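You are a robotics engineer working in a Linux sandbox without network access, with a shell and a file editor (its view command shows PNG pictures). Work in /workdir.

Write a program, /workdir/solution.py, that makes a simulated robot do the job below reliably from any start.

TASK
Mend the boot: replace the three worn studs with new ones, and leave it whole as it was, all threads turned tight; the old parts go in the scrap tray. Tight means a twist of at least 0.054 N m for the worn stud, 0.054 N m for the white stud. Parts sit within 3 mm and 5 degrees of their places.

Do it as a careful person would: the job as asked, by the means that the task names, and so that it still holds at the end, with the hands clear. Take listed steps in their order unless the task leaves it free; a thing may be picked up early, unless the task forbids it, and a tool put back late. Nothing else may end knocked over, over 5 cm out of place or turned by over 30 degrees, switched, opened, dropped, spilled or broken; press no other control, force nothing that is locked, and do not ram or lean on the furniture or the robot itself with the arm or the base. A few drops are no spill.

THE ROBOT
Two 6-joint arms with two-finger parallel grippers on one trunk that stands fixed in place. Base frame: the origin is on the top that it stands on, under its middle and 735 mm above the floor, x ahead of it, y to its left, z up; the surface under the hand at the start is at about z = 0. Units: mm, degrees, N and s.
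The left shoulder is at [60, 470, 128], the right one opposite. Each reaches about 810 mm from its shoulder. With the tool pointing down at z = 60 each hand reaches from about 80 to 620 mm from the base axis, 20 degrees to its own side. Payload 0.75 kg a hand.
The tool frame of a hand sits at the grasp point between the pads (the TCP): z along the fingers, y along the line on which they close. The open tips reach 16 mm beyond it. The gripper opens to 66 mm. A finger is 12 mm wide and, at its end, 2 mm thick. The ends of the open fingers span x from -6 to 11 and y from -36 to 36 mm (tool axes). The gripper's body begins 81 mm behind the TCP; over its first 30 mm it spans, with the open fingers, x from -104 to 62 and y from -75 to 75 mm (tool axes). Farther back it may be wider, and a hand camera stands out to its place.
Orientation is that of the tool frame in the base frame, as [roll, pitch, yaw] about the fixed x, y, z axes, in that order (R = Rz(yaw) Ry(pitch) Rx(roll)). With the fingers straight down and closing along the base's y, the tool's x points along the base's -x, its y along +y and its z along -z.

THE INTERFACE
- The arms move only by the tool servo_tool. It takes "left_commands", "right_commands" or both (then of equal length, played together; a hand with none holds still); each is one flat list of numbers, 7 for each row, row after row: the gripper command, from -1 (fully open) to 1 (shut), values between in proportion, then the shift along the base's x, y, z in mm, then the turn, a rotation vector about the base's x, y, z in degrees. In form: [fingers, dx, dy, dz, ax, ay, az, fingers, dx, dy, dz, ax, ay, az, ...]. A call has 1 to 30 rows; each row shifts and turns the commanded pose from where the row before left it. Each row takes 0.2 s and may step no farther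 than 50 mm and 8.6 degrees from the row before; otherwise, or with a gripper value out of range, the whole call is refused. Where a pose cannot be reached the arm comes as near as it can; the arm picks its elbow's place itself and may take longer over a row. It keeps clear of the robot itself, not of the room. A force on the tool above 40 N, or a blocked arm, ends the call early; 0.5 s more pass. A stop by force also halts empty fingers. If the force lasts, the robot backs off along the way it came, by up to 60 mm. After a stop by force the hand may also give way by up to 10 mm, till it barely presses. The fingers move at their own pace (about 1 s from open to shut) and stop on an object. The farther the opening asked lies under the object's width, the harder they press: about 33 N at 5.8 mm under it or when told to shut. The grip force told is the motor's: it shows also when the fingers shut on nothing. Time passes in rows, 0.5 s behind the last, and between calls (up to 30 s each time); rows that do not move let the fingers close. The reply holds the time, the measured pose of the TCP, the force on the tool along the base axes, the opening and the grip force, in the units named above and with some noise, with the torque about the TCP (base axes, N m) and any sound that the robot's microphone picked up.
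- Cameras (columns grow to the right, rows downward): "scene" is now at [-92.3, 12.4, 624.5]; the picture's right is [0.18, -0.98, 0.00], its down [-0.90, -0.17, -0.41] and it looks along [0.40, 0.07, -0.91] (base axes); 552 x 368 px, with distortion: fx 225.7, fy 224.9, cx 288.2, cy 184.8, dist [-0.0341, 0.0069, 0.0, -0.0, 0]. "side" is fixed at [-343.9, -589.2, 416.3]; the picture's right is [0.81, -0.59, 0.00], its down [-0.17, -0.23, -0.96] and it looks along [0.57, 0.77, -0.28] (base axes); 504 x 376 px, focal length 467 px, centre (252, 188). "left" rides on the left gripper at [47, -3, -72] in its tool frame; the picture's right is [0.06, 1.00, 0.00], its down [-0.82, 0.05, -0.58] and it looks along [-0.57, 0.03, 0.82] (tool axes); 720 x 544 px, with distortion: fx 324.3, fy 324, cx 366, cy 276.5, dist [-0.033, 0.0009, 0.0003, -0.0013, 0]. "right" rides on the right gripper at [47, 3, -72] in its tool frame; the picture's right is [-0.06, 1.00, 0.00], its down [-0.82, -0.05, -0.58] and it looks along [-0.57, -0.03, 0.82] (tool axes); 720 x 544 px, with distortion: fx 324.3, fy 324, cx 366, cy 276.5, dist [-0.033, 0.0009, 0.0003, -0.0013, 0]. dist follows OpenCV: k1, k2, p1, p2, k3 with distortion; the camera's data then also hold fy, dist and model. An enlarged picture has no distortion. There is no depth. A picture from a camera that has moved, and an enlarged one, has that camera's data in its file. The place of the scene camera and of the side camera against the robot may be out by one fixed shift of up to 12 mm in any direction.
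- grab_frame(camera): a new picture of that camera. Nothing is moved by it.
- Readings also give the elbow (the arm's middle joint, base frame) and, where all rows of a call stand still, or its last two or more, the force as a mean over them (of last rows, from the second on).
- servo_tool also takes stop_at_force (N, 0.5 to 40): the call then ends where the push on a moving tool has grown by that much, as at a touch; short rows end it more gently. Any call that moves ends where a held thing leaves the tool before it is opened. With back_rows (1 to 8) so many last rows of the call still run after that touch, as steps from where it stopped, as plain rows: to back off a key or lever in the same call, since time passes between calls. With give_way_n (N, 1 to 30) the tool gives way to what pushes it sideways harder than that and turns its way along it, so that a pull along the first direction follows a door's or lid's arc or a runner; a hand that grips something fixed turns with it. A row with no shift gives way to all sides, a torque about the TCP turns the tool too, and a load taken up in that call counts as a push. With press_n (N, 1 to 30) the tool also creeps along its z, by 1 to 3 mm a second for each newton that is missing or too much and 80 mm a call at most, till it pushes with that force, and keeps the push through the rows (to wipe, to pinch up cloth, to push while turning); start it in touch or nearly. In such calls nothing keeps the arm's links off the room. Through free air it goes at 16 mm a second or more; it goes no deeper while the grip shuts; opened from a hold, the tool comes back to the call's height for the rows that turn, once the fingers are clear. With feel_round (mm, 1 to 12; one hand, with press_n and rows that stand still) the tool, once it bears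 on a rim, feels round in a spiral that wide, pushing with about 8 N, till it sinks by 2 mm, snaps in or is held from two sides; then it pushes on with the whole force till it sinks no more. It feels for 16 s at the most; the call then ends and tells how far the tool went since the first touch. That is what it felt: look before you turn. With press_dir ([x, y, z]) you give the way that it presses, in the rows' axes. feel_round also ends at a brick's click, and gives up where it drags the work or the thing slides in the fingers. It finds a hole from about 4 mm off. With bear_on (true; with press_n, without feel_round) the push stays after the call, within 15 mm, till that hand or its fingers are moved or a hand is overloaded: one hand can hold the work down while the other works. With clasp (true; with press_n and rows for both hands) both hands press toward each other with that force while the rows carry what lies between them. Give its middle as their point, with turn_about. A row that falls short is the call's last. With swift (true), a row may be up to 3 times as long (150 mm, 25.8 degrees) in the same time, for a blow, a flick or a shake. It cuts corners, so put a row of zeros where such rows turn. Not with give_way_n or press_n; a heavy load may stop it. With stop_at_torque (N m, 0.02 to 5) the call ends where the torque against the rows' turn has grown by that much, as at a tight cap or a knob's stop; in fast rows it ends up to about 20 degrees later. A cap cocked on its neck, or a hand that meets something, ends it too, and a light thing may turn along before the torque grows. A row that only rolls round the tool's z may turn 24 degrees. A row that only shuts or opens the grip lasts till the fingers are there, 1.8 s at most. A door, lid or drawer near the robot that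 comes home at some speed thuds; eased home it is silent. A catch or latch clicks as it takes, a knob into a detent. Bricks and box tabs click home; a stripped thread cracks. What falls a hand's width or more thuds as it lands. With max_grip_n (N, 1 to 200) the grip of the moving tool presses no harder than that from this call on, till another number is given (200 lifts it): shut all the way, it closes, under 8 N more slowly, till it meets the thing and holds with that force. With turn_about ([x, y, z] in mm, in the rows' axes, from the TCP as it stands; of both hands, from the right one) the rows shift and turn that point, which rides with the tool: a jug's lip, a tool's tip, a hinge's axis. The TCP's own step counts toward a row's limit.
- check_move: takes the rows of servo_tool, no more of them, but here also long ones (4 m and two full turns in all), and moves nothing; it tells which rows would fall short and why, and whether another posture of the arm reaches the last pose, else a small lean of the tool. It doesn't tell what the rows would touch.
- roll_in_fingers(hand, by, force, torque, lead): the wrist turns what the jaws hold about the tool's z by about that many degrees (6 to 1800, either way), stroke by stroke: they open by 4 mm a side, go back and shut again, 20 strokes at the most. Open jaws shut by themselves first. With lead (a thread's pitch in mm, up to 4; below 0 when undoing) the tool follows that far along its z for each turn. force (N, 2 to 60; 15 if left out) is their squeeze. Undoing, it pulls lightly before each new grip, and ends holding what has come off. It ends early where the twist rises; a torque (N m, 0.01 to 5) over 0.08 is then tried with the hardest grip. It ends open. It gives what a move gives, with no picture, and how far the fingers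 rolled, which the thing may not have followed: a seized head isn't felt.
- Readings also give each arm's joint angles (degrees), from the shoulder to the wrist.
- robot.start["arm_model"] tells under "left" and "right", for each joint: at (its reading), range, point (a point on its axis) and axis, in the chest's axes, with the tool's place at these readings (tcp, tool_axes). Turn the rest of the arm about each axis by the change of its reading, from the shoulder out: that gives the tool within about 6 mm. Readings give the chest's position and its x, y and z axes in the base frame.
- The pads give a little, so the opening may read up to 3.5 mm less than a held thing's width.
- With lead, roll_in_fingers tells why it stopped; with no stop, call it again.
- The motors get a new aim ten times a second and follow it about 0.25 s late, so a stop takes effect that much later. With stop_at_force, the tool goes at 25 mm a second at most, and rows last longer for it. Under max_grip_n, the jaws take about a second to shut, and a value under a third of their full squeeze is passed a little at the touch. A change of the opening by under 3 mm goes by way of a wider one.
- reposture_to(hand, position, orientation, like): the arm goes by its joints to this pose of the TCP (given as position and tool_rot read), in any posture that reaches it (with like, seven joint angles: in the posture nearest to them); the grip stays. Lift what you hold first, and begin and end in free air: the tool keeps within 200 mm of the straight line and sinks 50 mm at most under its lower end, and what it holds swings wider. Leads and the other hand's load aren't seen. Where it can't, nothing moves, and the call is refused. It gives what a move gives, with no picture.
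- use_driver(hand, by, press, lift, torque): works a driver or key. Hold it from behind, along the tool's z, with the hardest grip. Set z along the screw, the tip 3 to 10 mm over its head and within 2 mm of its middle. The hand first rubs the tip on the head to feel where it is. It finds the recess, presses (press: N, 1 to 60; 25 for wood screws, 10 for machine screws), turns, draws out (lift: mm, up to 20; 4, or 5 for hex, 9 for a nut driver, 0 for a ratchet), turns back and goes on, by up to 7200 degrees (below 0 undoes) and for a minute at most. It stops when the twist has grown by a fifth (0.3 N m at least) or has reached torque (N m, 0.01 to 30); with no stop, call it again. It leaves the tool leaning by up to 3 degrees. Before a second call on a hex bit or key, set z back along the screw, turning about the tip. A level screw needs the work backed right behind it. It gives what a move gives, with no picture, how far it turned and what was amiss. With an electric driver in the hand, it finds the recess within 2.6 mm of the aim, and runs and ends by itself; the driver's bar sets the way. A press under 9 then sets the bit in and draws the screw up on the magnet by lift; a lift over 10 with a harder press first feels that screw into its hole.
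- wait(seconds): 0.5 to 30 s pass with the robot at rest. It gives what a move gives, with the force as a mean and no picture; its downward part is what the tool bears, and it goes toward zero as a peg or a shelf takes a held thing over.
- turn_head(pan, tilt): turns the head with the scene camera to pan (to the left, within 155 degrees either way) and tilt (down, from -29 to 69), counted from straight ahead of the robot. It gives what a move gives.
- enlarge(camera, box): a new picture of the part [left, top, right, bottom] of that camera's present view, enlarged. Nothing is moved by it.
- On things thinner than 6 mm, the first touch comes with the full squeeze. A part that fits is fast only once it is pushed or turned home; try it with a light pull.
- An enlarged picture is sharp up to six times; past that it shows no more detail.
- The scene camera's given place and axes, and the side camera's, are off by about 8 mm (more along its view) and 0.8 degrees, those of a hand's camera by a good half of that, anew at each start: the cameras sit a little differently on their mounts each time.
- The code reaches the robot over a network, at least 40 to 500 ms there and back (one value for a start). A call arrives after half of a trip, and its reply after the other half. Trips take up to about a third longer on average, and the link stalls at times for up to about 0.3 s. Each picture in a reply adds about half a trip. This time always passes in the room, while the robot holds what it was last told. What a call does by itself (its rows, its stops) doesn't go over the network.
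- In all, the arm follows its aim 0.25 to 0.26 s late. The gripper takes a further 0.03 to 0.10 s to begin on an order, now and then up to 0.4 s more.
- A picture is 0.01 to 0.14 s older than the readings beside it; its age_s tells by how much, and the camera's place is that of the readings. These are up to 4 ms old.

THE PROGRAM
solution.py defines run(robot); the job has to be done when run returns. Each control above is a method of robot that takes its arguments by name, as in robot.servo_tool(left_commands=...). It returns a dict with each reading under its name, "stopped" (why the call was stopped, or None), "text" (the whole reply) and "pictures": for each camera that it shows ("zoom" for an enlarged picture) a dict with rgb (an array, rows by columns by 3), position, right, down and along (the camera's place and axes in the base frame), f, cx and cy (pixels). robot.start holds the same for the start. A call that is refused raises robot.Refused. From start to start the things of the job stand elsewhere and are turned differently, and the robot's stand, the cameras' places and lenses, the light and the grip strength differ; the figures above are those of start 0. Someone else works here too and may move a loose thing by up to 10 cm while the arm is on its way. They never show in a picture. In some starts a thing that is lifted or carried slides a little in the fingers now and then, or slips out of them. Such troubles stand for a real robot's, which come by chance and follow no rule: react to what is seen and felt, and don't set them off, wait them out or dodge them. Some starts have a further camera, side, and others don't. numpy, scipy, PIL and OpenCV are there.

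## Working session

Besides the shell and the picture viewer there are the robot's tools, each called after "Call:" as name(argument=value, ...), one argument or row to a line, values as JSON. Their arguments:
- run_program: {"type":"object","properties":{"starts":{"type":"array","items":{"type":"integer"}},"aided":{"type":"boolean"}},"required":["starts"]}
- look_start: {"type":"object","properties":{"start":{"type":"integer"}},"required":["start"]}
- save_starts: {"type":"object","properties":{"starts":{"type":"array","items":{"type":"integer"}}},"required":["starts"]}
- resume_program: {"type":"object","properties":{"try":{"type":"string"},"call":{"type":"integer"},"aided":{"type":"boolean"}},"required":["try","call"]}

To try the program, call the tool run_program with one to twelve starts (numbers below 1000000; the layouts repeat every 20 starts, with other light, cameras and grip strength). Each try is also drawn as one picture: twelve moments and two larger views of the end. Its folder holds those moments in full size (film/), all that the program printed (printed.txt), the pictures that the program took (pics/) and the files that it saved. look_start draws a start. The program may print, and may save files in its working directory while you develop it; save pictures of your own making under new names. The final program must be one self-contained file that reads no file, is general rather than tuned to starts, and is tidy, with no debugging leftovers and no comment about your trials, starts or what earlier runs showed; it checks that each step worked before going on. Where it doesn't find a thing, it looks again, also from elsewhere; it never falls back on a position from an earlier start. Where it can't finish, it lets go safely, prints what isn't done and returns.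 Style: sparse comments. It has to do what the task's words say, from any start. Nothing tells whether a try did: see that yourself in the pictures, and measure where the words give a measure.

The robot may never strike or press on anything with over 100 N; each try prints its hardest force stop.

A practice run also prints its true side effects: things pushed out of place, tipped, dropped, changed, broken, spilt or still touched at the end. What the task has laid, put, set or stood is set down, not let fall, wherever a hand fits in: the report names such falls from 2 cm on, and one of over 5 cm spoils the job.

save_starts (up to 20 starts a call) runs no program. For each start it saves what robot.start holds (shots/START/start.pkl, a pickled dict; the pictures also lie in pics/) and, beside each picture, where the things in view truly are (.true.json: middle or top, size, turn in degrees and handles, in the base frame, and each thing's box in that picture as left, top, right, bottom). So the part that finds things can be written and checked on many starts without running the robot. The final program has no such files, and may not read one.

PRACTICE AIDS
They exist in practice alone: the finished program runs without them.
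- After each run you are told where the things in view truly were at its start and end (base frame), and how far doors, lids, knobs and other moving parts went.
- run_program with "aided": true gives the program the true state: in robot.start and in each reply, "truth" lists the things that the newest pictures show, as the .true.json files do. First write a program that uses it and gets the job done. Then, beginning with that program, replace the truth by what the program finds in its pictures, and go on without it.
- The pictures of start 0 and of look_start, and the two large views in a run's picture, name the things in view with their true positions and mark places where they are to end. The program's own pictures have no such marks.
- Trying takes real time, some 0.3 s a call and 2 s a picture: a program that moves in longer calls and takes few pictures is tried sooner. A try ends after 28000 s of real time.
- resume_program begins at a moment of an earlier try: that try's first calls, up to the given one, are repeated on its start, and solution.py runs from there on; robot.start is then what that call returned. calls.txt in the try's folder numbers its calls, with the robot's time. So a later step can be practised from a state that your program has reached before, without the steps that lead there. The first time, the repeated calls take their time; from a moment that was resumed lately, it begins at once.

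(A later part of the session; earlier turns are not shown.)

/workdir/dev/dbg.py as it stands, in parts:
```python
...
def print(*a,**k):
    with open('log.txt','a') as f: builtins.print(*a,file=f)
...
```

```bash
cd /workdir; ls runs/051_start710 runs/051_start710/pics | head -80; cat runs/051_start710/printed.txt; head -40 runs/051_start710/calls.txt | cut -c1-160
```

```text
runs/051_start710:
calls.txt
film
film.png
pics
printed.txt
solution.py

runs/051_start710/pics:
000_left.json
000_left.png
000_right.json
000_right.png
000_scene.json
000_scene.png
000_side.json
000_side.png
005_left.json
005_left.png
011_right.json
011_right.png
013_right.json
013_right.png
016_right.json
016_right.png
018_right.json
018_right.png
025_left.json
025_left.png
031_right.json
031_right.png
034_right.json
034_right.png
037_right.json
037_right.png
039_right.json
039_right.png
046_left.json
046_left.png
053_right.json
053_right.png
055_right.json
055_right.png
058_right.json
058_right.png
060_right.json
060_right.png
067_left.json
067_left.png
074_right.json
074_right.png
076_right.json
076_right.png
079_right.json
079_right.png
081_right.json
081_right.png
088_left.json
088_left.png
095_right.json
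095_right.png
097_right.json
097_right.png
100_right.json
100_right.png
102_right.json
102_right.png
109_left.json
109_left.png
115_right.json
115_right.png
118_right.json
118_right.png
120_right.json
120_right.png
122_right.json
122_right.png
Trouble: the right camera does not show the fingers
Trouble: the right camera does not show the fingers
Trouble: the right camera does not show the fingers
Trouble: the right camera does not show the fingers
Trouble: the right camera does not show the fingers
Trouble: the right camera does not show the fingers
Not done: the work was not begun
1 0.9 s reposture_to
2 2.0 s servo_tool
3 5.2 s servo_tool
4 5.5 s grab_frame
5 6.8 s reposture_to
6 7.8 s servo_tool
7 9.6 s servo_tool
8 13.7 s servo_tool
9 14.1 s grab_frame
10 16.6 s servo_tool
11 16.9 s grab_frame
12 19.6 s servo_tool
13 19.9 s grab_frame
14 22.8 s servo_tool
15 23.1 s grab_frame
16 24.4 s reposture_to
17 25.4 s reposture_to
18 26.4 s servo_tool
19 28.3 s servo_tool
20 30.1 s servo_tool
21 30.4 s grab_frame
22 31.6 s reposture_to
23 32.6 s servo_tool
24 34.6 s servo_tool
25 36.5 s servo_tool
26 36.8 s grab_frame
27 39.3 s servo_tool
28 39.6 s grab_frame
29 42.5 s servo_tool
30 42.9 s grab_frame
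31 45.7 s servo_tool
32 46.0 s grab_frame
33 47.3 s reposture_to
34 48.4 s reposture_to
35 49.4 s servo_tool
36 51.2 s servo_tool
37 53.0 s servo_tool
38 53.4 s grab_frame
39 54.6 s reposture_to
40 55.7 s servo_tool
```

```bash
cd /workdir; sed -n 1,440p solution.py
```

```text
"""Replaces the worn studs of a football boot with two soft arms, guided by the hand cameras."""
from contextlib import suppress
from itertools import product

import cv2
import numpy as np
from scipy.ndimage import map_coordinates
from scipy.spatial.transform import Rotation

UP = np.array([0.0, 0.0, 1.0])
DOWN = np.diag([-1.0, 1.0, -1.0])

# The parts, in mm. A stud's heights count from the underside of its hexagon.
FLATS, HEX_HEIGHT, SHANK, THREAD, PITCH = 16.4, 8.6, 5.0, 4.6, 1.0
CONES = {"new": [(7.8, HEX_HEIGHT), (5.5, 16.3), (4.0, 18.0)], "worn": [(7.7, HEX_HEIGHT), (6.8, 11.6)]}  # radius, height
BUSH_RADIUS, HOLE_RADIUS, WORN_STUDS = 4.15, 2.7, 3
SOLE_HEIGHT, BLOCK_HEIGHT, TRAY_HEIGHT, TRAY_FLOOR, BOARD_HEIGHT = 134.0, 24.0, 29.0, 12.0, 8.0
SOLE_SEATS = [(-23, -90), (29, -90), (-29, -32), (29, -32), (-21.5, 98), (21.5, 98)]
SOLE_WIDTHS = ([-130, -120, -100, -70, -35, 0, 30, 100, 120, 135], [0, 21, 37, 44, 44, 36, 33, 35, 27, 0])
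BLOCK_SEATS = [(0, -47.1), (0, 0), (0, 47.1)]
BLOCK_SIZE, TRAY_SIZE = np.array([40.0, 140.0]), np.array([85.0, 110.0])

# The arms, in mm and degrees, joints from the shoulder out.
FULL_OPENING, TIP, WRIST, SPAN = 66.0, 16.0, 199.8, 592.0
SAG = np.array([0, -0.9, -0.4, 0, 0, 0])
FRICTION = np.array([0.10, 0.65, 0.15, 0.22, 0.15, 0.15])
JOINTS, STRAIGHT_ELBOW, LINK = [0, 1, 3, 4, 5, 6], 11.3, 303.0
ELBOW_ROOM = {"left": 65.0, "right": 150.0}  # a wall stands close beside the left arm
PINCH = np.array([0.5, 0.0, TIP])
BODY = np.array([(x, side * y, z) for side in (-1, 1) for x, y, z in
                 ((62, 15, -60), (25, 75, -81), (-25, 75, -81), (-104, 25, -81), (-65, 25, -81), (15, 45, -40), (-20, 45, -40))])

# The work: mm, N and N m.
SAFE_HEIGHT, OPEN, GRIP_FORCE = 205.0, 29.0, 20.0
OVER_SOLE, OVER_BLOCK = 3.3, 2.0
PULL, PRESS = 8.0, 5.0
STOP_TORQUE, FINAL_TORQUE, WEDGED = 0.07, 0.13, 0.4

WARM, GREY, BLUE, YELLOW, DARK, EITHER = range(6)
CELL = 3.0
TABLE = np.stack(np.meshgrid(np.arange(-40, 620, CELL), np.arange(-480, 480, CELL), indexing="ij"), -1)


class Trouble(Exception):
    pass


def turn(vector):
    return Rotation.from_rotvec(np.array(vector, float), degrees=True).as_matrix()


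def turn_of(matrix):
    return Rotation.from_matrix(matrix).as_rotvec(degrees=True)


def norm(v):
    return np.linalg.norm(v, axis=-1)


def wrap(angle, period=360.0):
    return (angle + period / 2) % period - period / 2


def ramp(value, low, high):
    return np.clip((value - low) / (high - low), 0, 1).astype(np.float32)


def solve(residuals, start, spread, scale):
    """Robust least squares with a prior of the given spread round zero."""
    x = np.array(start, float)
    for _ in range(3):
        r = residuals(x)
        jacobian = np.array([(residuals(x + d) - r) / 1e-3 for d in np.eye(len(x)) * 1e-3]).T
        weighted = jacobian.T / (1 + (r / scale) ** 2)
        x -= np.linalg.solve(weighted @ jacobian + np.diag(spread ** -2.0), weighted @ r + x / spread ** 2)
    return x


class Camera:
    def __init__(self, picture, place=None, axes=None):
        self.picture = picture
        if place is None:
            place = np.array(picture["position"], float)
            axes = Rotation.from_matrix(np.c_[picture["right"], picture["down"], picture["along"]]).as_matrix()
        self.place, self.axes = place, axes
        self.focal = np.array([picture["f"], picture.get("fy", picture["f"])], float)
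        self.centre = np.array([picture["cx"], picture["cy"]], float) - 0.5
        self.dist = np.array(picture.get("dist", np.zeros(5)), float)

    def carried(self, place, axes):
        return Camera(self.picture, place + axes @ self.place, axes @ self.axes)

    def moved(self, step, pivot):
        spin = turn(step[3:])
        return self.carried(pivot + step[:3] - spin @ pivot, spin)

    def pixels(self, points):
        local = (np.asarray(points, float) - self.place) @ self.axes
        depth = np.maximum(local[..., 2], 1.0)
        x, y = local[..., 0] / depth, local[..., 1] / depth
        r2 = np.minimum(x * x + y * y, 4.0)
        k1, k2, p1, p2 = self.dist[:4]
        radial = 1 + k1 * r2 + k2 * r2 * r2
        bent = [x * radial + 2 * p1 * x * y + p2 * (r2 + 2 * x * x), y * radial + p1 * (r2 + 2 * y * y) + 2 * p2 * x * y]
        return np.stack(bent, -1) * self.focal + self.centre


def ring(radius, height, count, start=0.0):
    angle = np.radians(start) + np.arange(count) * 2 * np.pi / count
    return np.c_[radius * np.cos(angle), radius * np.sin(angle), np.full(count, height)]


def stud_solids(kind, yaw=0.0):
    corner = FLATS / np.sqrt(3)
    return [np.r_[ring(corner, 0, 6, yaw), ring(corner, HEX_HEIGHT, 6, yaw)],
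            np.vstack([ring(radius, height, 16) for radius, height in CONES[kind]])]


def within(polygon, pixels, margin):
    side = np.roll(polygon, -1, 0) - polygon
    outward = side[:, ::-1] * [1, -1] / np.maximum(norm(side), 1e-6)[:, None]
    return (((pixels[:, None] - polygon) * outward).sum(2) < margin).all(1)


def silhouette(camera, solids, gap=2.5):
    """Points on the outline of a union of convex solids, with their outward normals in the picture."""
    hulls = [s[cv2.convexHull(camera.pixels(s).astype(np.float32), returnPoints=False).ravel()] for s in solids]
    polygons = [camera.pixels(h) for h in hulls]
    points, normals = [], []
    for k, (hull, polygon) in enumerate(zip(hulls, polygons)):
        side = np.roll(polygon, -1, 0) - polygon
        run = np.r_[0, np.cumsum(norm(side))]
        at = np.arange(gap / 2, run[-1], max(gap, run[-1] / 200))
        i = np.searchsorted(run, at) - 1
        share = ((at - run[i]) / norm(side)[i])[:, None]
        free = np.ones(len(at), bool)
        for other in polygons[:k] + polygons[k + 1:]:
            free &= ~within(other, polygon[i] + side[i] * share, 0.5)
        points.append((hull[i] + (np.roll(hull, -1, 0) - hull)[i] * share)[free])
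        normals.append((side[i, ::-1] * [1, -1] / norm(side)[i, None])[free])
    return np.vstack(points), np.vstack(normals)


def outlines(camera, parts):
    found = [(*silhouette(camera, solids), layer) for solids, layer in parts]
    return (np.vstack([f[0] for f in found]), np.vstack([f[1] for f in found]),
            np.concatenate([np.full(len(f[0]), f[2]) for f in found]))


def finger_edges(camera, opening):
    """Points on the fingers' straight outer edges in the tool frame, with normals that point into the fingers."""
    lines = [((9.1, 0, TIP), (-1.0, 0, TIP), 8, -1), ((-1.0, 0, TIP), (-17.2, 4.5, TIP - 45), 20, -1),
             ((9.1, 1, TIP), (14.8, 13.5, TIP - 28), 20, 1)]
    points, normals = [], []
    for side in (-1, 1):
        for a, b, count, inward in lines:
            line = (np.linspace(a, b, count + 4)[2:-2] + [0, opening / 2 - 0.1, 0]) * [1, side, 1]
            along = np.diff(camera.pixels(line[[0, -1]]), axis=0)[0]
            points.append(line)
            normals += [along[::-1] * [-1, 1] / norm(along) * inward * side] * count
    return np.vstack(points), np.array(normals), np.full(len(normals), WARM)


def finger_mask(camera, opening):
    mask = np.zeros(camera.picture["rgb"].shape[:2], np.uint8)
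    shape = np.array([(9, 0, 16), (-1, 0, 16), (-23, 6, -45), (-23, 80, -45), (16, 80, -18), (16, 16, -18), (9, 1.2, 16)])
    for side in (-1, 1):
        corners = camera.pixels((shape + [0, opening / 2, 0]) * [1, side, 1])
        cv2.fillPoly(mask, [np.int32(np.clip(corners, -5000, 5000))], 1)
    return cv2.dilate(mask, np.ones((9, 9), np.uint8))


class View:
    """A picture in grey layers, in each of which some of the parts stand out bright; in the last, bright or dark."""

    def __init__(self, camera, mask=None):
        self.camera, self.rgb = camera, cv2.GaussianBlur(camera.picture["rgb"].astype(np.float32), (0, 0), 0.7)
        self.mask = np.zeros(self.rgb.shape[:2], np.uint8) if mask is None else mask
        red, green, blue = self.rgb.transpose(2, 0, 1) + 4
        self.layers = np.array([10 * np.sqrt(red + 1.5 * np.maximum(red - blue, 0)), 120 * np.log(blue / red), 10 * np.sqrt(blue),
                                60 * np.log(green ** 2 / red / blue), -10 * np.sqrt(green), 15 * np.sqrt(red)])

    def shows(self, pixels):
        limit = np.array(self.mask.shape[::-1]) - 1
        at = np.int32(np.clip(pixels, 0, limit))
        return ((pixels > 4) & (pixels < limit - 4)).all(-1) & (self.mask[at[..., 1], at[..., 0]] == 0)

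    def colours(self, points):
        pixels = self.camera.pixels(points)
        at = np.int32(pixels[self.shows(pixels)] + 0.5)
        return self.rgb[at[:, 1], at[:, 0]] + 4

    def edges(self, pixels, normals, layers, reach):
        """Offset and steepness of the steepest fall of the picture along each normal."""
        steps = np.arange(-reach - 1, reach + 1.01, 0.5)
        line = pixels[:, None] + normals[:, None] * steps[:, None]
        at = np.array([line + (normals[:, ::-1] * [-k, k])[:, None] for k in (-1, 0, 1)])
        layer = np.broadcast_to(layers[:, None], at.shape[:3])
        profile = map_coordinates(self.layers, [layer, at[..., 1], at[..., 0]], order=1, mode="nearest").mean(0)
        fall = (profile[:, :-4] - profile[:, 4:]) / 2
        fall[layers == EITHER] = abs(fall[layers == EITHER])
        best = np.clip(fall.argmax(1), 1, fall.shape[1] - 2)
        before, peak, after = (fall[np.arange(len(best)), best + k] for k in (-1, 0, 1))
        fraction = np.clip((before - after) / (2 * np.minimum(before - 2 * peak + after, -1e-6)), -1, 1)
        return steps[2:-2][best] + 0.5 * fraction, np.where(peak >= np.maximum(before, after), peak, 0)

    def search(self, model, pivot, width, rolls=range(-4, 5), rises=(0,)):
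        """The camera's step, of up to so many mm, that lays the model's outlines roughly on the picture."""
        soft = [cv2.GaussianBlur(layer, (0, 0), 2.5) for layer in self.layers]
        slope = np.array([np.dstack([cv2.Sobel(s, -1, 1, 0), cv2.Sobel(s, -1, 0, 1)]) / 8 for s in soft])
        slope *= ((1 - self.mask) / (norm(slope) + 1))[..., None]
        slope[:, [0, -1]] = slope[:, :, [0, -1]] = 0
        steps = np.arange(-width, width + 0.1, 1 + width / 60)
        shifts = np.stack(np.meshgrid(steps, steps, [0]), -1).reshape(-1, 1, 3)
        best = (-1.0,)
        for roll in rolls:
            for rise in rises:
                trial = self.camera.moved(np.array([0, 0, rise, 0, 0, roll]), pivot)
                points, normals, layers = (a[::3] for a in model(trial))
                at = np.int32(np.clip(trial.pixels(points - shifts) + 0.5, 0, np.array(self.mask.shape[::-1]) - 1))
                score = -(slope[layers, at[..., 1], at[..., 0]] * normals).sum(2).mean(1)
                if score.max() > best[0]:
                    best = score.max(), np.r_[shifts[score.argmax(), 0] + UP * rise, 0, 0, roll]
        return best[1]

    def fit(self, model, pivot, spread, step=np.zeros(6), reaches=(10, 6, 4, 3, 2, 2)):
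        """The camera's step that lays the outlines exactly on the picture, and the share of them that is met."""
        x, spread = np.r_[step, np.zeros(6)], np.r_[spread, [0.3] * 5, 0.01]  # the last six: blur swells each layer's outlines
        for reach in reaches:
            trial = self.camera.moved(x[:6], pivot)
            outline = model(trial)
            seen = self.shows(trial.pixels(outline[0]))
            if seen.sum() < 15:
                return x[:6], 0.0
            points, normals, layers = (a[seen] for a in outline)
            pixels = trial.pixels(points) + normals * x[6 + layers, None]
            offset, steepness = self.edges(pixels, normals, layers, reach)
            edge, weight = pixels + normals * offset[:, None], ramp(steepness, 0, 6)
            x = solve(lambda x: (((self.camera.moved(x[:6], pivot).pixels(points) - edge) * normals).sum(1) + x[6 + layers]) * weight,
                      x, spread, max(0.5, reach / 4))
        return x[:6], float(((abs(offset) < 1) & (weight > 0.4)).mean())

    def agreement(self, parts):
        points, normals, layers = outlines(self.camera, parts)
        pixels = self.camera.pixels(points)
        seen = self.shows(pixels)
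        if seen.sum() < 12:
            return 0.0
        offset, steepness = self.edges(pixels[seen], normals[seen], layers[seen], 3)
        return float((ramp(steepness, 0, 6) / (1 + offset ** 2)).mean())

    def from_above(self, height):
        pixels = self.camera.pixels(np.dstack([TABLE, np.full(TABLE.shape[:2], height)])).astype(np.float32)
        return cv2.remap(self.rgb, pixels[..., 0], pixels[..., 1], cv2.INTER_LINEAR) + 4, self.shows(pixels)


def match(zones, size, period):
    """The best (score, x, y, yaw) on the table for a thing, given maps of how well each of its zones is suited."""
    steps = np.arange(-size, size + 1, CELL)
    grid = np.stack(np.meshgrid(steps, steps, indexing="ij"), -1)
    best, best_yaw = np.zeros(TABLE.shape[:2]), np.zeros(TABLE.shape[:2])
    for yaw in np.arange(-period / 2, period / 2, 3.0):
        local, score = grid @ turn(UP * yaw)[:2, :2], 1.0
        for suited, zone in zones:
            kernel = zone(local).astype(np.float32)
            score = score * cv2.filter2D(suited, -1, kernel / kernel.sum(), borderType=cv2.BORDER_CONSTANT)
        best, best_yaw = np.maximum(best, score), np.where(score > best, yaw, best_yaw)
    at = np.unravel_index(best.argmax(), best.shape)
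    return best[at], *TABLE[at], best_yaw[at]


def beyond(local, size):
    return (abs(local) - size / 2).max(-1)


def nearest(local, spots):
    return norm(local[..., None, :] - np.array(spots)).min(-1)


def find_boot(view):
    rgb, seen = view.from_above(SOLE_HEIGHT + 4)
    red = rgb[..., 0] / np.percentile(rgb[seen][:, 0], 80)
    dark = ramp(red, 0.66, 0.52) * seen
    spots = ramp(cv2.morphologyEx(red, cv2.MORPH_TOPHAT, np.ones((9, 9))), 0.03, 0.2)

    def past_rim(local):
        return np.maximum(abs(local[..., 0]) - np.interp(local[..., 1], *SOLE_WIDTHS), abs(local[..., 1] - 2.5) - 132.5)

    return match([(dark, lambda p: (past_rim(p) < -3) & (nearest(p, SOLE_SEATS) > 15)),
                  (1 - dark, lambda p: abs(past_rim(p) - 10) < 6),
                  (spots, lambda p: nearest(p, SOLE_SEATS) < 7)], 150, 360)


def find_block(view):
    rgb, seen = view.from_above(BLOCK_HEIGHT - 3)
    hue = np.log(rgb[..., 1] / rgb[..., 2])
    yellow = ramp(hue - np.median(hue[seen]), 0.1, 0.3) * seen
    return match([(yellow, lambda p: (beyond(p, BLOCK_SIZE) < 0) & (nearest(p, BLOCK_SEATS) > 14)),
                  (1 - yellow, lambda p: abs(beyond(p, BLOCK_SIZE) - 10) < 7)], 90, 180)


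def find_tray(view):
    rgb, seen = view.from_above(TRAY_HEIGHT)
    light, hue = np.log(rgb[..., 1]), np.log(rgb[..., 0] / rgb[..., 1])
    lines = cv2.morphologyEx(light, cv2.MORPH_CLOSE, np.ones((5, 5))) - cv2.morphologyEx(light, cv2.MORPH_OPEN, np.ones((5, 5)))
    rim = ramp(lines, 0.04, 0.25) * seen
    plain = ramp(abs(hue - np.percentile(hue[seen], 25)), 0.3, 0.2) * ramp(light - np.percentile(light[seen], 80), -0.9, -0.6) * seen
    floor = cv2.morphologyEx(plain * (1 - rim), cv2.MORPH_CLOSE, cv2.getStructuringElement(cv2.MORPH_ELLIPSE, (11, 11)))
    sides = [lambda p, k=k, s=s: (abs(beyond(p, TRAY_SIZE) + 3) < 3.5) & (s * p[..., k] > TRAY_SIZE[k] / 2 - 7) for k in (0, 1) for s in (-1, 1)]
    return match([(floor, lambda p: beyond(p, TRAY_SIZE) < -16), *[(0.2 + 0.8 * rim, side) for side in sides]], 75, 180)


def scrap_in(view, middle, yaw):
    """The places of the studs in the tray: dark brown rings on its plain floor."""
    grid = np.mgrid[-36:37:1.5, -48:49:1.5, 0:1].reshape(3, -1).T
    spots = grid @ turn(UP * yaw).T + np.r_[middle[:2], TRAY_FLOOR + 8]
    pixels = view.camera.pixels(spots[:, None, None] + [ring(radius, 0, 16) for radius in (6, 7.5, 9, 12.5, 14)])
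    light = map_coordinates(np.log(view.rgb + 4) @ [-3, 0, 4], [pixels[..., 1], pixels[..., 0]], order=1, mode="nearest")
    contrast = np.minimum(light[:, 3:].max(1), np.percentile(light, 60)) - light[:, :3].min(1)
    score = np.percentile(contrast, 20, axis=1) * view.shows(pixels[:, 0]).all(1)
    found = []
    while score.max() > 0.35:
        found.append(spots[score.argmax(), :2])
        score[norm(spots[:, :2] - found[-1]) < 15] = 0
    return found


class Seat:
    """A hole for a stud, and the kind of stud that is in it, if any."""

    def __init__(self, holder, offset):
        self.holder, self.offset = holder, np.array([*offset, 0.0])
        self.kind, self.yaw, self.rise, self.tight = "unknown", 0.0, 0.0, True
        self.lean = {}  # by how much each hand has to lean to work here

    @property
    def place(self):
        return self.holder.place + turn(UP * self.holder.yaw) @ self.offset

    def parts(self):
        if self.kind is None:
            radius, layer = (BUSH_RADIUS, WARM) if self.holder.threaded else (HOLE_RADIUS, DARK)
            return [([ring(radius, 0, 16) + self.place], layer)]
        solids = stud_solids("new" if self.kind == "new" else "worn", self.holder.yaw + self.yaw)
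        layer = GREY if not self.holder.threaded else BLUE if self.kind == "new" else WARM
        return [([s + self.place + UP * self.rise for s in solids], layer)]

    def measure(self, view, name, values):
        """Keeps the one of these values for yaw or rise that suits the picture best."""
        old, scores = getattr(self, name), []
        for value in values:
            setattr(self, name, value)
            scores.append(view.agreement(self.parts()))
        setattr(self, name, values[np.argmax(scores)] if max(scores) > 0.3 else old)
        return max(scores)

    def kind_shown(self, view):
        zones = np.r_[ring(2, 10, 8), ring(5, 10, 16), ring(7, HEX_HEIGHT, 16)] + self.place, ring(3.4, 0, 16) + self.place
        body, bush, ground = (np.log(view.colours(zone)) for zone in (*zones, self.holder.surface()))
        if min(len(body), len(bush), len(ground)) < 12:
            return self.kind
        bright = np.percentile(body[:, 2], 80) - np.median(ground[:, 2])
        body, bush = (np.median(c, 0) - np.median(ground, 0) for c in (body, bush))
        if not self.holder.threaded:
            return "new" if body[2] - body[0] > 0.12 else None
        if bush[1] - bush[2] > 0.38 and bush[1] > body[1] + 0.05:
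            return None
        return "new" if bright - 3 * (body[0] - body[2]) > 0.4 else "worn"


class Holder:
    """The boot, or the block that holds the new studs."""

    def __init__(self, name, height, offsets, finder):
        self.name, self.height, self.finder, self.threaded = name, height, finder, name == "boot"
        self.place, self.yaw = None, 0.0
        self.frames = {}  # for each hand that has seen it: that hand's shift and spin
        self.seats = [Seat(self, offset) for offset in offsets]

    def model(self, camera):
        parts = [part for seat in self.seats for part in seat.parts()]
        if not self.threaded:
            corners = np.array(list(product((-0.5, 0.5), (-0.5, 0.5), (-1, 0)))) * [*BLOCK_SIZE, BLOCK_HEIGHT - BOARD_HEIGHT]
            parts.append(([corners @ turn(UP * self.yaw).T + self.place], YELLOW))
        return outlines(camera, parts)

    def surface(self):
        """Points on the holder's top, clear of its seats."""
        wide, long, low = (22, 110, -3) if self.threaded else (16, 66, 0)
        points = np.array([(x, y, low) for x in range(-wide, wide + 1, 4) for y in range(-long, long + 1, 4)])
        points = points[nearest(points[:, :2], [seat.offset[:2] for seat in self.seats]) > 17]
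        return points @ turn(UP * self.yaw).T + self.place

    def holding(self, kind):
        return [seat for seat in self.seats if seat.kind == kind]


class Load:
    """A held stud, placed in the tool's frame: as it was gripped, and as it was last seen."""

    def __init__(self, kind, place, along):
        along = along * [1, 0, 1] / norm(along[[0, 2]])
        self.kind, self.yaw = kind, 0.0
        self.place, self.axes = self.gripped = place * [1, 0, 1], np.c_[np.cross([0, 1, 0], along), [0, 1, 0], along]

    def parts(self):
        hexagon, cone = (solid @ self.axes.T + self.place for solid in stud_solids(self.kind, self.yaw))
        return [([hexagon, cone], EITHER), ([hexagon[6:], cone], EITHER), ([cone[-16:]], EITHER)]

    def centred(self):
        return abs(self.place[0] - PINCH[0]) < 2.5 and abs(self.axes[0, 2]) < np.sin(np.radians(3))

    def measure(self, view, on_flats):
        """Finds how far the stud has slid and turned in the fingers."""
        def score(aside, slide, yaw):
            self.place, self.axes, self.yaw = self.gripped[0] + self.gripped[1] @ [aside, 0, -slide], self.gripped[1], yaw
            return view.agreement(self.parts()) - 0.008 * norm(self.place - before[0])

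        before = self.place, self.axes, self.yaw
        slides, yaws = (range(-4, 10), [0]) if on_flats else (range(2, 16), range(-30, 30, 12))
        best = max(product(np.arange(-5, 5.1, 0.5), slides, yaws), key=lambda trial: score(*trial))
        score(*best)
        parts, pivot = self.parts(), self.place + self.axes[:, 2] * 4
        step, met = view.fit(lambda c: outlines(c, parts), pivot, [0.5, 0.3, 1.5, 0.5, 2, 2], reaches=(4, 3, 2, 2))
        back = turn(step[3:] * [0, 1, 0]).T
        self.place, self.axes = pivot + back @ (self.place - pivot - step[:3]), back @ self.axes
        if met < 0.4:
            self.place, self.axes, self.yaw = before


class Hand:
    """One arm. Its aim is the commanded joints; shift and spin carry its readings over to what its camera sees."""

    def __init__(self, robot, side):
        self.robot, self.side, self.state = robot, side, robot.start
        model, chest = robot.start["arm_model"][side], np.array(robot.start["chest position"], float)
        self.home = np.array(model["at"])[JOINTS]
        self.points, self.axes = np.array(model["point"])[JOINTS] + chest, np.array(model["axis"])[JOINTS]
        self.axes /= norm(self.axes)[:, None]
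        self.home_pose = np.array(model["tcp"]) + chest, Rotation.from_matrix(np.array(model["tool_axes"]).T).as_matrix()
```

View /workdir/runs/051_start710/film.png

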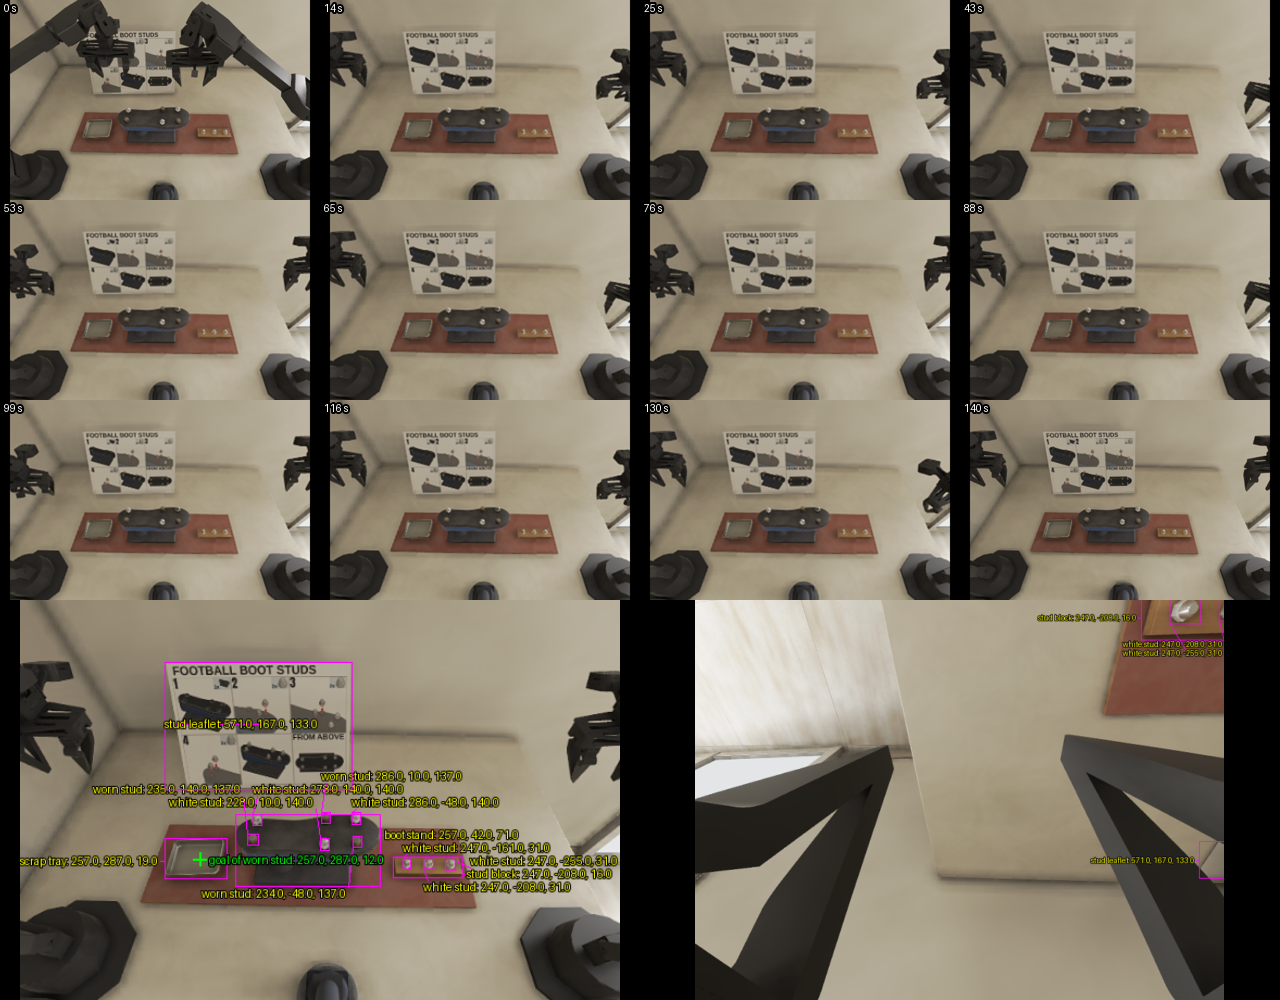

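```bash
cd /workdir; sed -n 440,880p solution.py
```

```text
        self.home_pose = np.array(model["tcp"]) + chest, Rotation.from_matrix(np.array(model["tool_axes"]).T).as_matrix()
        self.shoulder = self.points[1]
        camera, (place, axes) = Camera(robot.start["pictures"][side]), self.reading()
        self.mount = axes.T @ (camera.place - place), axes.T @ camera.axes
        self.shift, self.spin = np.zeros(3), np.eye(3)
        self.lag = np.array([SAG - FRICTION, SAG + FRICTION])  # of each joint behind its aim, going down and going up
        self.lags = {}
        self.grip, self.aim = -1.0, None
        self.load = None

    def read(self, name):
        return np.array(self.state[f"{self.side}_{name}"], float)

    def reading(self):
        return self.read("position"), Rotation.from_euler("xyz", self.read("tool_rot"), degrees=True).as_matrix()

    def joints(self):
        return self.inverse(*self.reading(), self.read("joint angles")[JOINTS])

    def pose(self):
        place, axes = self.reading()
        return place + self.shift, self.spin @ axes

    def yaw(self):
        jaws = self.pose()[1][:, 1]
        return np.degrees(np.arctan2(-jaws[0], jaws[1]))

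    def bearing(self, place):
        """The tool's yaw at this place with the wrist unrolled."""
        out, jaws = place - self.shift - self.shoulder, self.spin[:, 1]
        return np.degrees(np.arctan2(out[1], out[0]) + np.arctan2(-jaws[0], jaws[1]))

    def twist(self):
        return -self.read("torque") @ self.reading()[1][:, 2]

    def holds(self):
        return self.grip == 1 and 6 < self.read("grip_width") < 26

    def has_flats(self):
        return FLATS - 1.7 < self.read("grip_width") < FLATS + 0.2

    def forward(self, joints):
        spin, shift, axes, points = np.eye(3), np.zeros(3), [], []
        for axis, point, step in zip(self.axes, self.points, turn(self.axes * (joints - self.home)[:, None])):
            axes.append(spin @ axis)
            points.append(spin @ point + shift)
            spin, shift = spin @ step, shift + spin @ (point - step @ point)
        place = spin @ self.home_pose[0] + shift
        jacobian = np.r_[np.radians(np.cross(axes, place - np.array(points))).T, np.array(axes).T]
        return place, spin @ self.home_pose[1], jacobian

    def inverse(self, place, axes, joints):
        for _ in range(40):
            here, facing, jacobian = self.forward(joints)
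            step = np.linalg.solve(jacobian, np.r_[place - here, turn_of(axes @ facing.T)])
            joints = joints + step / max(1, abs(step[:5]).max() / 12)
            joints[2] = max(joints[2], STRAIGHT_ELBOW + 3)
            if abs(step).max() < 0.01:
                break
        return joints

    def overreach(self, place, axes, slack=0.0):
        """The turn by which the tool has to lean for the arm to neither stretch nor fold too far at this pose, as it is read."""
        level = (place - self.shoulder) * [1, 1, 0]
        level /= norm(level)
        back = np.radians(STRAIGHT_ELBOW) - np.arcsin(min(0.6, ELBOW_ROOM[self.side] / LINK / max(abs(level[1]), 0.01)))
        elbow = self.shoulder + LINK * (np.sin(back) * level + np.cos(back) * UP)
        for centre, span, way in ((self.shoulder, SPAN + slack, 1), (elbow, LINK - slack, -1)):
            out, along = place - centre, axes[:, 2]
            allowed = np.arccos(np.clip((out @ out + WRIST ** 2 - span ** 2) / (2 * norm(out) * WRIST), -1, 1))
            excess, axis = np.arccos(along @ out / norm(out)) - allowed, np.cross(along, out)
            if excess * way > 0:
                return axis / norm(axis) * np.degrees(excess)
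        return np.zeros(3)

    def as_read(self, place, axes):
        return place - self.shift, self.spin.T @ axes

    def reaches(self, place, axes, margin=0.0):
        return not self.overreach(*self.as_read(place, axes), -margin).any()

    def joints_for(self, place, axes):
        place, axes = self.as_read(place, axes)
        joints = self.inverse(place, turn(self.overreach(place, axes)) @ axes, self.joints())
        return np.r_[joints[:5], wrap(joints[5])]

    def call(self, control, **arguments):
        self.state = getattr(self.robot, control)(**arguments)

    def take_aim(self):
        """Commands the pose that the arm is in, so that the command is known."""
        self.aim = self.joints() + self.lag.mean(0)
        place, axes, _ = self.forward(self.aim)
        try:
            self.call("reposture_to", hand=self.side, position=place.tolist(), like=self.read("joint angles").tolist(),
                      orientation=Rotation.from_matrix(axes).as_euler("xyz", degrees=True).tolist())
        except self.robot.Refused:
            self.aim = self.joints()

    def follow(self, aims, **options):
        """Leads the command through these joint angles. Returns why the arm was stopped, if it was."""
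        rows, pose = [], self.forward(self.aim)
        for start, end in zip([self.aim, *aims], aims):
            goal, rolling = self.forward(end), abs(end - start)[:5].max() < 0.1
            count = int(max(norm(goal[0] - pose[0]) / 44, norm(turn_of(goal[1] @ pose[1].T)) / (22 if rolling else 8))) + 1
            for joints in np.linspace(start, end, count + 1)[1:]:
                goal = self.forward(joints)
                rows.append([self.grip, *(goal[0] - pose[0]), *turn_of(goal[1] @ pose[1].T)])
                pose = goal
        for first in range(0, len(rows), 30):
            self.call("servo_tool", **{f"{self.side}_commands": np.ravel(rows[first:first + 30]).tolist()}, **options)
            stopped = self.state["stopped"]
            if stopped:
                self.take_aim()
                return stopped
        self.aim = np.array(aims[-1])
        return None

    def move(self, aims):
        stopped = self.follow(aims)
        if stopped:
            raise Trouble(f"the {self.side} arm was {stopped}")

    def set_opening(self, opening, **options):
        self.grip = float(np.clip(1 - 2 * opening / FULL_OPENING, -1, 1))
        self.follow([self.aim], **options)

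    def rolled(self, angle):
        """Aims that roll the tool about its own axis by this angle of its joint."""
        return list(np.linspace(self.aim, self.aim + np.eye(6)[5] * angle, int(abs(angle) / 21) + 2)[1:])

    def travel(self, place, axes, pace=35.0):
        goal = self.joints_for(place, axes) + self.lag.mean(0)
        path = self.rolled(goal[5] - self.aim[5]) if abs(goal[5] - self.aim[5]) > 45 else [self.aim]
        start, end = self.forward(path[-1])[0], self.forward(goal)[0]
        shares = np.linspace(0, 1, int(norm(end - start) / pace) + 3)[1:]
        for share, joints in [(s, path[-1] + (goal - path[-1]) * s) for s in (*shares[:-1], shares[-2:].mean(), 1)]:
            point, facing = start + (end - start) * share, self.forward(joints)[1]
            path.append(self.inverse(point, turn(self.overreach(point, facing, 1.5)) @ facing, joints))
        self.move(path)

    def gap_to(self, place, axes):
        (place, axes), (here, facing) = self.as_read(place, axes), self.reading()
        return np.r_[place - here, turn_of(turn(self.overreach(place, axes)) @ axes @ facing.T)]

    def led(self, wanted):
        """Aims that lead the joints through their friction and on by these angles."""
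        start = self.joints()
        lag = np.where(wanted == 0, self.lag.mean(0), np.where(wanted > 0, self.lag[1], self.lag[0]))
        count = int(np.ceil(max(2, norm((self.forward(start)[2] @ wanted)[:3]) / 4, abs(wanted).max() / 2)))
        return [start + lag + wanted * share for share in (*np.sin(np.linspace(0, np.pi / 2, count + 1)[1:]), 1)]

    def by_joints(self, used, gap):
        """The angles by which only these joints close the first so many parts of the gap."""
        wanted = np.zeros(6)
        wanted[used] = np.linalg.solve(self.forward(self.joints())[2][:len(used), used], gap[:len(used)])
        return wanted

    def push(self, height):
        """Pulls up or presses down by a spring's worth of so many mm. Returns how far the tool rose."""
        before, wanted = self.read("position"), self.by_joints([1, 3, 4], UP * height)
        self.move(self.led(wanted * (abs(wanted) > 0.2)))
        return (self.read("position") - before)[2]

    def lifts_freely(self):
        rises = []
        while len(rises) < 4 and sum(rises) < PULL and min(rises, default=1) >= 1:
            rises.append(self.push(PULL))
        return min(rises) >= 1

    def relax(self):
        self.move([self.joints() + self.lag.mean(0)])

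    def let_go(self, opening=OPEN, relax=True):
        if relax:
            self.relax()
        self.load = None
        self.set_opening(opening)

    def learn(self, wanted, short):
        """Corrects the joints' lag by how far they fell short of the wanted angles."""
        change = 0.8 * np.clip(short, -1, 1) - 0.5 * np.clip(short, -0.2, 0.2)
        self.lag += change * np.array([wanted <= 0, wanted >= 0])
        middle = np.clip(self.lag.mean(0), SAG - 1.2, SAG + 1.2)
        half = np.clip((self.lag[1] - self.lag[0]) / 2, 0.3 * FRICTION, FRICTION + 0.6)
        self.lag[:] = middle - half, middle + half

    def recall_lag(self, place):
        self.lag = self.lags.setdefault(round(norm((place - self.shoulder)[:2]) / 100), self.lag.copy())

    def settle(self, place, axes, across=0.6, along=1.2, lean=1.2):
        """Short moves, each with as few joints as will do, until the tool is at this pose."""
        def miss(gap):
            return max(norm(gap[:2]) / across, abs(gap[2]) / along, norm(gap[3:5]) / lean, abs(gap[5]) / 3)

        lag = self.lag.copy()
        for attempt in range(12):
            gap, start = self.gap_to(place, axes), self.joints()
            if miss(gap) < 1 + max(0, attempt - 5) / 6:
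                return
            options = [self.by_joints(used, gap) for used in ([3, 4], [1, 3, 4])]
            options = [wanted for wanted in options if miss(gap - self.forward(start)[2] @ wanted) < 0.9]
            wanted = options[0] if options else self.joints_for(place, axes) - start
            wanted[abs(wanted) < 0.05] = 0
            self.move(self.led(wanted) + [start + wanted + self.lag.mean(0)])
            self.learn(wanted, start + wanted - self.joints())
        self.lag[:] = lag
        raise Trouble(f"the {self.side} hand does not get to its place")

    def snapshot(self):
        return Camera(self.robot.grab_frame(camera=self.side)["pictures"][self.side], *self.mount)

    def calibrate(self):
        """Finds how the camera sits on its mount from the fingers' edges. Returns the share of them that is met."""
        camera, opening = self.snapshot(), float(self.read("grip_width"))
        step, met = View(camera).fit(lambda c: finger_edges(c, opening), camera.place, [3, 3, 3, 0.1, 0.1, 0.1],
                                     reaches=(30, 25, 15, 8, 4, 3, 2))
        if met > 0.8:
            camera = camera.moved(step, camera.place)
            self.mount = camera.place, camera.axes
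        return met

    def view(self):
        """A new picture, placed in the base frame. The pose of a held stud is measured anew in it."""
        camera = self.snapshot()
        view = View(camera, finger_mask(camera, float(self.read("grip_width"))))
        if self.load:
            self.load.measure(view, self.has_flats())
            corners = camera.pixels(np.vstack(self.load.parts()[0][0]))
            cv2.fillConvexPoly(view.mask, cv2.convexHull(np.int32(corners)), 1)
            view.mask = cv2.dilate(view.mask, np.ones((5, 5), np.uint8))
        view.camera = camera.carried(*self.pose())
        return view

    def look(self, holder, width=0, least=0.5):
        """Corrects the hand's pose, by up to so many mm, from a picture of the holder. Returns the picture if it is there."""
        view, pivot = self.view(), self.pose()[0]
        if width > 30:
            starts, spread = [view.search(holder.model, pivot, width, range(-10, 11, 2), (-10, 0, 10))], [10, 10, 10, 4, 4, 4]
        elif width:
            starts, spread = [view.search(holder.model, pivot, w) for w in (width, width / 3)], [4, 4, 3, 0.7, 0.7, 1.5]
        else:
            starts, spread = [], [1.5, 1.5, 1.5, 0.4, 0.4, 0.6]
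        step, met = max((view.fit(holder.model, pivot, spread, start) for start in [np.zeros(6), *starts]), key=lambda fit: fit[1])
        if met < least:
            return None
        self.shift, self.spin = self.shift + step[:3], turn(step[3:]) @ self.spin
        holder.frames[self.side] = self.shift, self.spin
        view.camera = view.camera.moved(step, pivot)
        return view


def tool_axes(yaw, lean=0.0):
    """The tool pointing down, with the wrist leaning towards the camera's side."""
    return turn(UP * yaw) @ DOWN @ turn([0, -lean, 0])


def grasp_pose(seat, yaw, lean):
    axes = tool_axes(yaw, lean)
    height = (OVER_SOLE if seat.holder.threaded else OVER_BLOCK) + 4 * np.sin(np.radians(abs(lean)))
    return seat.place + UP * height - axes @ PINCH, axes


def lean_needed(hand, seat):
    for lean in range(0, 40, 2):
        axes = [tool_axes(hand.bearing(seat.place) + side, lean) for side in (-35, 35)]
        if all(hand.reaches(seat.place + UP * (SHANK + OVER_SOLE) - a @ PINCH, a, 2) for a in axes):
            break
    return lean


class Repair:
    def __init__(self, robot):
        self.robot = robot
        self.hands = [Hand(robot, "left"), Hand(robot, "right")]
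        self.boot = Holder("boot", SOLE_HEIGHT, SOLE_SEATS, find_boot)
        self.block = Holder("stud block", BLOCK_HEIGHT, BLOCK_SEATS, find_block)
        self.tray = self.fetcher = self.scrapper = self.relay = self.busy = None
        self.laid, self.scrapped = [], 0

    # Getting about

    def rest_place(self, hand):
        return np.array([300.0, np.sign(hand.shoulder[1]) * 440, 260])

    def rise(self, hand):
        place, axes = hand.pose()
        if place[2] < SAFE_HEIGHT - 15:
            hand.travel(np.r_[place[:2], SAFE_HEIGHT], axes, pace=25)

    def fly(self, hand, place, axes):
        if self.busy not in (None, hand):
            self.park()
        self.busy = hand
        self.rise(hand)
        hand.recall_lag(place)
        hand.travel(np.r_[place[:2], max(place[2], SAFE_HEIGHT)], axes)
        if place[2] < SAFE_HEIGHT:
            hand.travel(place, axes, pace=20)

    def park(self):
        if self.busy:
            self.fly(self.busy, self.rest_place(self.busy), DOWN)
        self.busy = None

    def clearance(self, place, axes):
        """How far the gripper's body stays from the boot."""
        body = (BODY @ axes.T + place - self.boot.place) @ turn(UP * self.boot.yaw)
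        aside = np.hypot(body[:, 0], body[:, 1] - np.clip(body[:, 1], -86, 91)) - 44
        return np.maximum(aside, body[:, 2] - CONES["new"][-1][1]).min()

    def stand_over(self, hand, place, yaw, height):
        """Brings the camera upright over a place, or as near to it as the arm reaches."""
        axes = tool_axes(hand.bearing(place) + wrap(yaw - hand.bearing(place), 180))
        place = np.r_[place[:2], height] - 15 * axes[:, 0]
        aside = np.r_[0, np.sign(hand.shoulder[1]) * np.sign(norm((place - hand.shoulder)[:2]) - 400) * 10, 0]
        for _ in range(10):
            place = place + aside * (not hand.reaches(place, axes))
        self.fly(hand, place, axes)

    # Finding things

    def prepare(self):
        for hand in self.hands:
            hand.take_aim()
            hand.set_opening(FULL_OPENING)
            for back, pitch, yaw in ((0, -15, 0), (40, -25, 35), (80, -5, -35), (0, -30, 0)):
                self.fly(hand, self.rest_place(hand) - [back, 0, 55], turn([0, pitch, 0]) @ tool_axes(yaw))
                if hand.calibrate() > 0.8:
                    break
            else:
                raise Trouble(f"the {hand.side} camera does not show the fingers")
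        self.locate(self.boot, self.block)
        self.fetcher, self.scrapper = sorted(self.hands, key=lambda hand: norm(hand.shoulder - self.block.place))
        self.survey(self.fetcher, self.block)
        self.survey(self.fetcher, self.boot)
        self.survey(self.scrapper, self.boot)
        if self.boot.holding("unknown"):
            self.survey(self.scrapper, self.boot)
        worn = self.boot.holding("worn")
        if len(worn) != WORN_STUDS or self.boot.holding(None):
            raise Trouble("the boot does not show its worn studs")
        self.spot_tray(self.scrapper)
        self.relay = min(worn, key=lambda seat: max(norm(hand.shoulder - seat.place) for hand in self.hands))

    def locate(self, *holders):
        """Finds the holders roughly with the head's camera."""
        self.park()
        for pan, tilt in ((0, 62), (20, 52), (-20, 52), (0, 69)):
            self.robot.turn_head(pan=pan, tilt=tilt)
            view = View(Camera(self.robot.grab_frame(camera="scene")["pictures"]["scene"]))
            found = [holder.finder(view) for holder in holders]
            if all(score > 0.15 for score, *_ in found):
                for holder, (_, x, y, yaw) in zip(holders, found):
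                    holder.place, holder.yaw, holder.frames = np.array([x, y, holder.height]), yaw, {}
                return
        raise Trouble(f"the {' or the '.join(holder.name for holder in holders)} is not to be seen")

    def survey(self, hand, holder):
        """Looks at the whole holder from above: where it is and what is in its seats."""
        for attempt in range(3):
            if attempt:
                self.locate(holder)
            allowed = 15 if holder.frames else 0
            self.stand_over(hand, holder.place, holder.yaw, holder.height + 120 + 20 * attempt)
            view = hand.look(holder, 55, least=0.7 - 0.1 * attempt)
            if view:
                break
        else:
            raise Trouble(f"the {hand.side} camera does not find the {holder.name}")
        for seat in holder.seats:
            kind = seat.kind_shown(view)
            if kind != seat.kind:
                seat.kind, seat.tight = kind, seat.kind == "unknown"
                seat.rise = 0.0 if seat.tight or not holder.threaded else THREAD - 0.3
                if kind:
                    seat.measure(view, "yaw", np.arange(-30, 30, 3.0))
        if norm(hand.shift[:2]) > allowed:
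            holder.place, hand.shift = holder.place - hand.shift * [1, 1, 0], hand.shift * UP
            holder.frames = {hand.side: (hand.shift, hand.spin)}
        for seat in holder.seats:
            seat.lean[hand] = lean_needed(hand, seat)

    def hover(self, hand, seat, pose):
        """Comes down in steps over a seat, looking at each. The pose is a function of what has been seen."""
        if hand.side not in seat.holder.frames:
            self.survey(hand, seat.holder)
        hand.shift, hand.spin = seat.holder.frames[hand.side]
        place, axes = pose()
        for height in (40, 65):
            self.fly(hand, place + UP * height, axes)
            hand.take_aim()
            view = hand.look(seat.holder, 16)
            if view:
                break
        else:
            raise Trouble(f"the {seat.holder.name} is not where it was")
        if seat.kind_shown(view) != seat.kind:
            raise Trouble(f"a seat of the {seat.holder.name} does not hold what it should")
        if seat.kind:
            seat.measure(view, "yaw", seat.yaw + np.arange(-30, 30, 2.0))
        place, axes = pose()
        hand.settle(place + UP * 18, axes, 2, 3, 2)
        self.watch(hand, seat.holder)

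    def watch(self, hand, holder):
        view = hand.look(holder, least=0.35) or hand.look(holder, 8)
        if not view:
            raise Trouble(f"the {holder.name} is not where it was")
        return view

    def spot_tray(self, hand):
        """Finds the tray from above, and the studs in it."""
        ways = [(0, 220), (130, 60), (110, 240), (-110, 200), (130, -120), (0, 330), (-120, 0)]
        places = [self.boot.place + [x, y * np.sign(hand.shoulder[1]), 0] for x, y in ways]
        places = [np.r_[np.clip(p[0], 110, 450), p[1:]] for p in places]
        if self.tray:
            places.insert(0, self.tray[0])
        for _ in range(len(places) + 3):
            if not places:
                break
            place = places.pop(0)
            self.stand_over(hand, place, 0, 240)
            view = hand.view()
            score, x, y, yaw = find_tray(view)
            if score > 0.33 and norm(place[:2] - [x, y]) < 70:
                middle = np.array([x, y, 0.0])
                studs = scrap_in(view, middle, yaw)
                if self.tray and norm(middle - self.tray[0]) > 20:
                    self.laid = studs
                self.tray, self.scrapped = (middle, yaw), len(studs)
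                return
            if score > 0.2 and norm(place[:2] - [x, y]) > 20:
                places.insert(0, np.array([x, y, 0.0]))
        raise Trouble("the scrap tray is not to be seen")

    # Working on a stud. Way is 1 to undo and -1 to do up; roll is the tool's yaw from its bearing.

    def roll(self, hand, seat):
        return wrap(hand.yaw() - hand.bearing(seat.place))
```

```bash
cd /workdir; cat runs/051_start710/pics/011_right.json; echo; cat runs/051_start710/pics/005_left.json; echo; python3 -c "
import cv2,numpy as np
p='runs/051_start710/pics/'
ims=[cv2.imread(p+n) for n in ['011_right.png','013_right.png','016_right.png','005_left.png']]
print([i.shape for i in ims])
h=max(i.shape[0] for i in ims); w=max(i.shape[1] for i in ims)
ims=[cv2.copyMakeBorder(i,0,h-i.shape[0],0,w-i.shape[1],0) for i in ims]
cv2.imwrite('dev/look710.png',np.vstack([np.hstack(ims[:2]),np.hstack(ims[2:])]))
"; ls dev
```

```text
{"position": [233.4, -437.3, 262.5], "right": [0.0545, 0.9983, 0.0195], "down": [0.6338, -0.0497, 0.7719], "along": [0.7716, -0.0297, -0.6354], "f": 324.3, "cx": 366.0, "cy": 276.5, "fy": 324.0, "dist": [-0.033, 0.0009, 0.0003, -0.0013, 0], "model": "radial", "age_s": 0.047}
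{"position": [234.8, 435.8, 263.5], "right": [-0.0615, 0.998, -0.0173], "down": [0.6353, 0.0525, 0.7705], "along": [0.7697, 0.0364, -0.6373], "f": 324.3, "cx": 366.0, "cy": 276.5, "fy": 324.0, "dist": [-0.033, 0.0009, 0.0003, -0.0013, 0], "model": "radial", "age_s": 0.05}
[(544, 720, 3), (544, 720, 3), (544, 720, 3), (544, 720, 3)]
__pycache__
arm.py
ba.py
bak
bak2
bak3
bak4
bak5
base.py
blocks.pkl
boot.py
build.py
ck_a.pkl
ck_b.pkl
ck_c.pkl
ck_d.pkl
core.py
core_old.py
data.py
dbg.py
ed.py
fing.pkl
fing.py
k2.py
kin.py
lib.py
look710.png
mkblk.py
p1.py
p2.py
p3.py
poses.pkl
scratch
sol_v1.py
sol_v2.py
sol_v3.py
stub.py
stub_moved.py
stub_moved2.py
summ.py
t1.py
t2.py
t3.py
t30.py
t31.py
t32.py
t33.py
t4.py
t5.py
t6.py
t7.py
t_176.py
t_b2.py
t_b3.py
t_blk.py
t_expo.py
t_fetch.py
t_ld3.py
t_lean.py
t_load.py
t_load2.py
t_see.py
t_tray2.py
t_tray3.py
t_tray4.py
t_tray5.py
t_tray6.py
trays.pkl
trays2.pkl
trays3.pkl
v.py
vis.py
```

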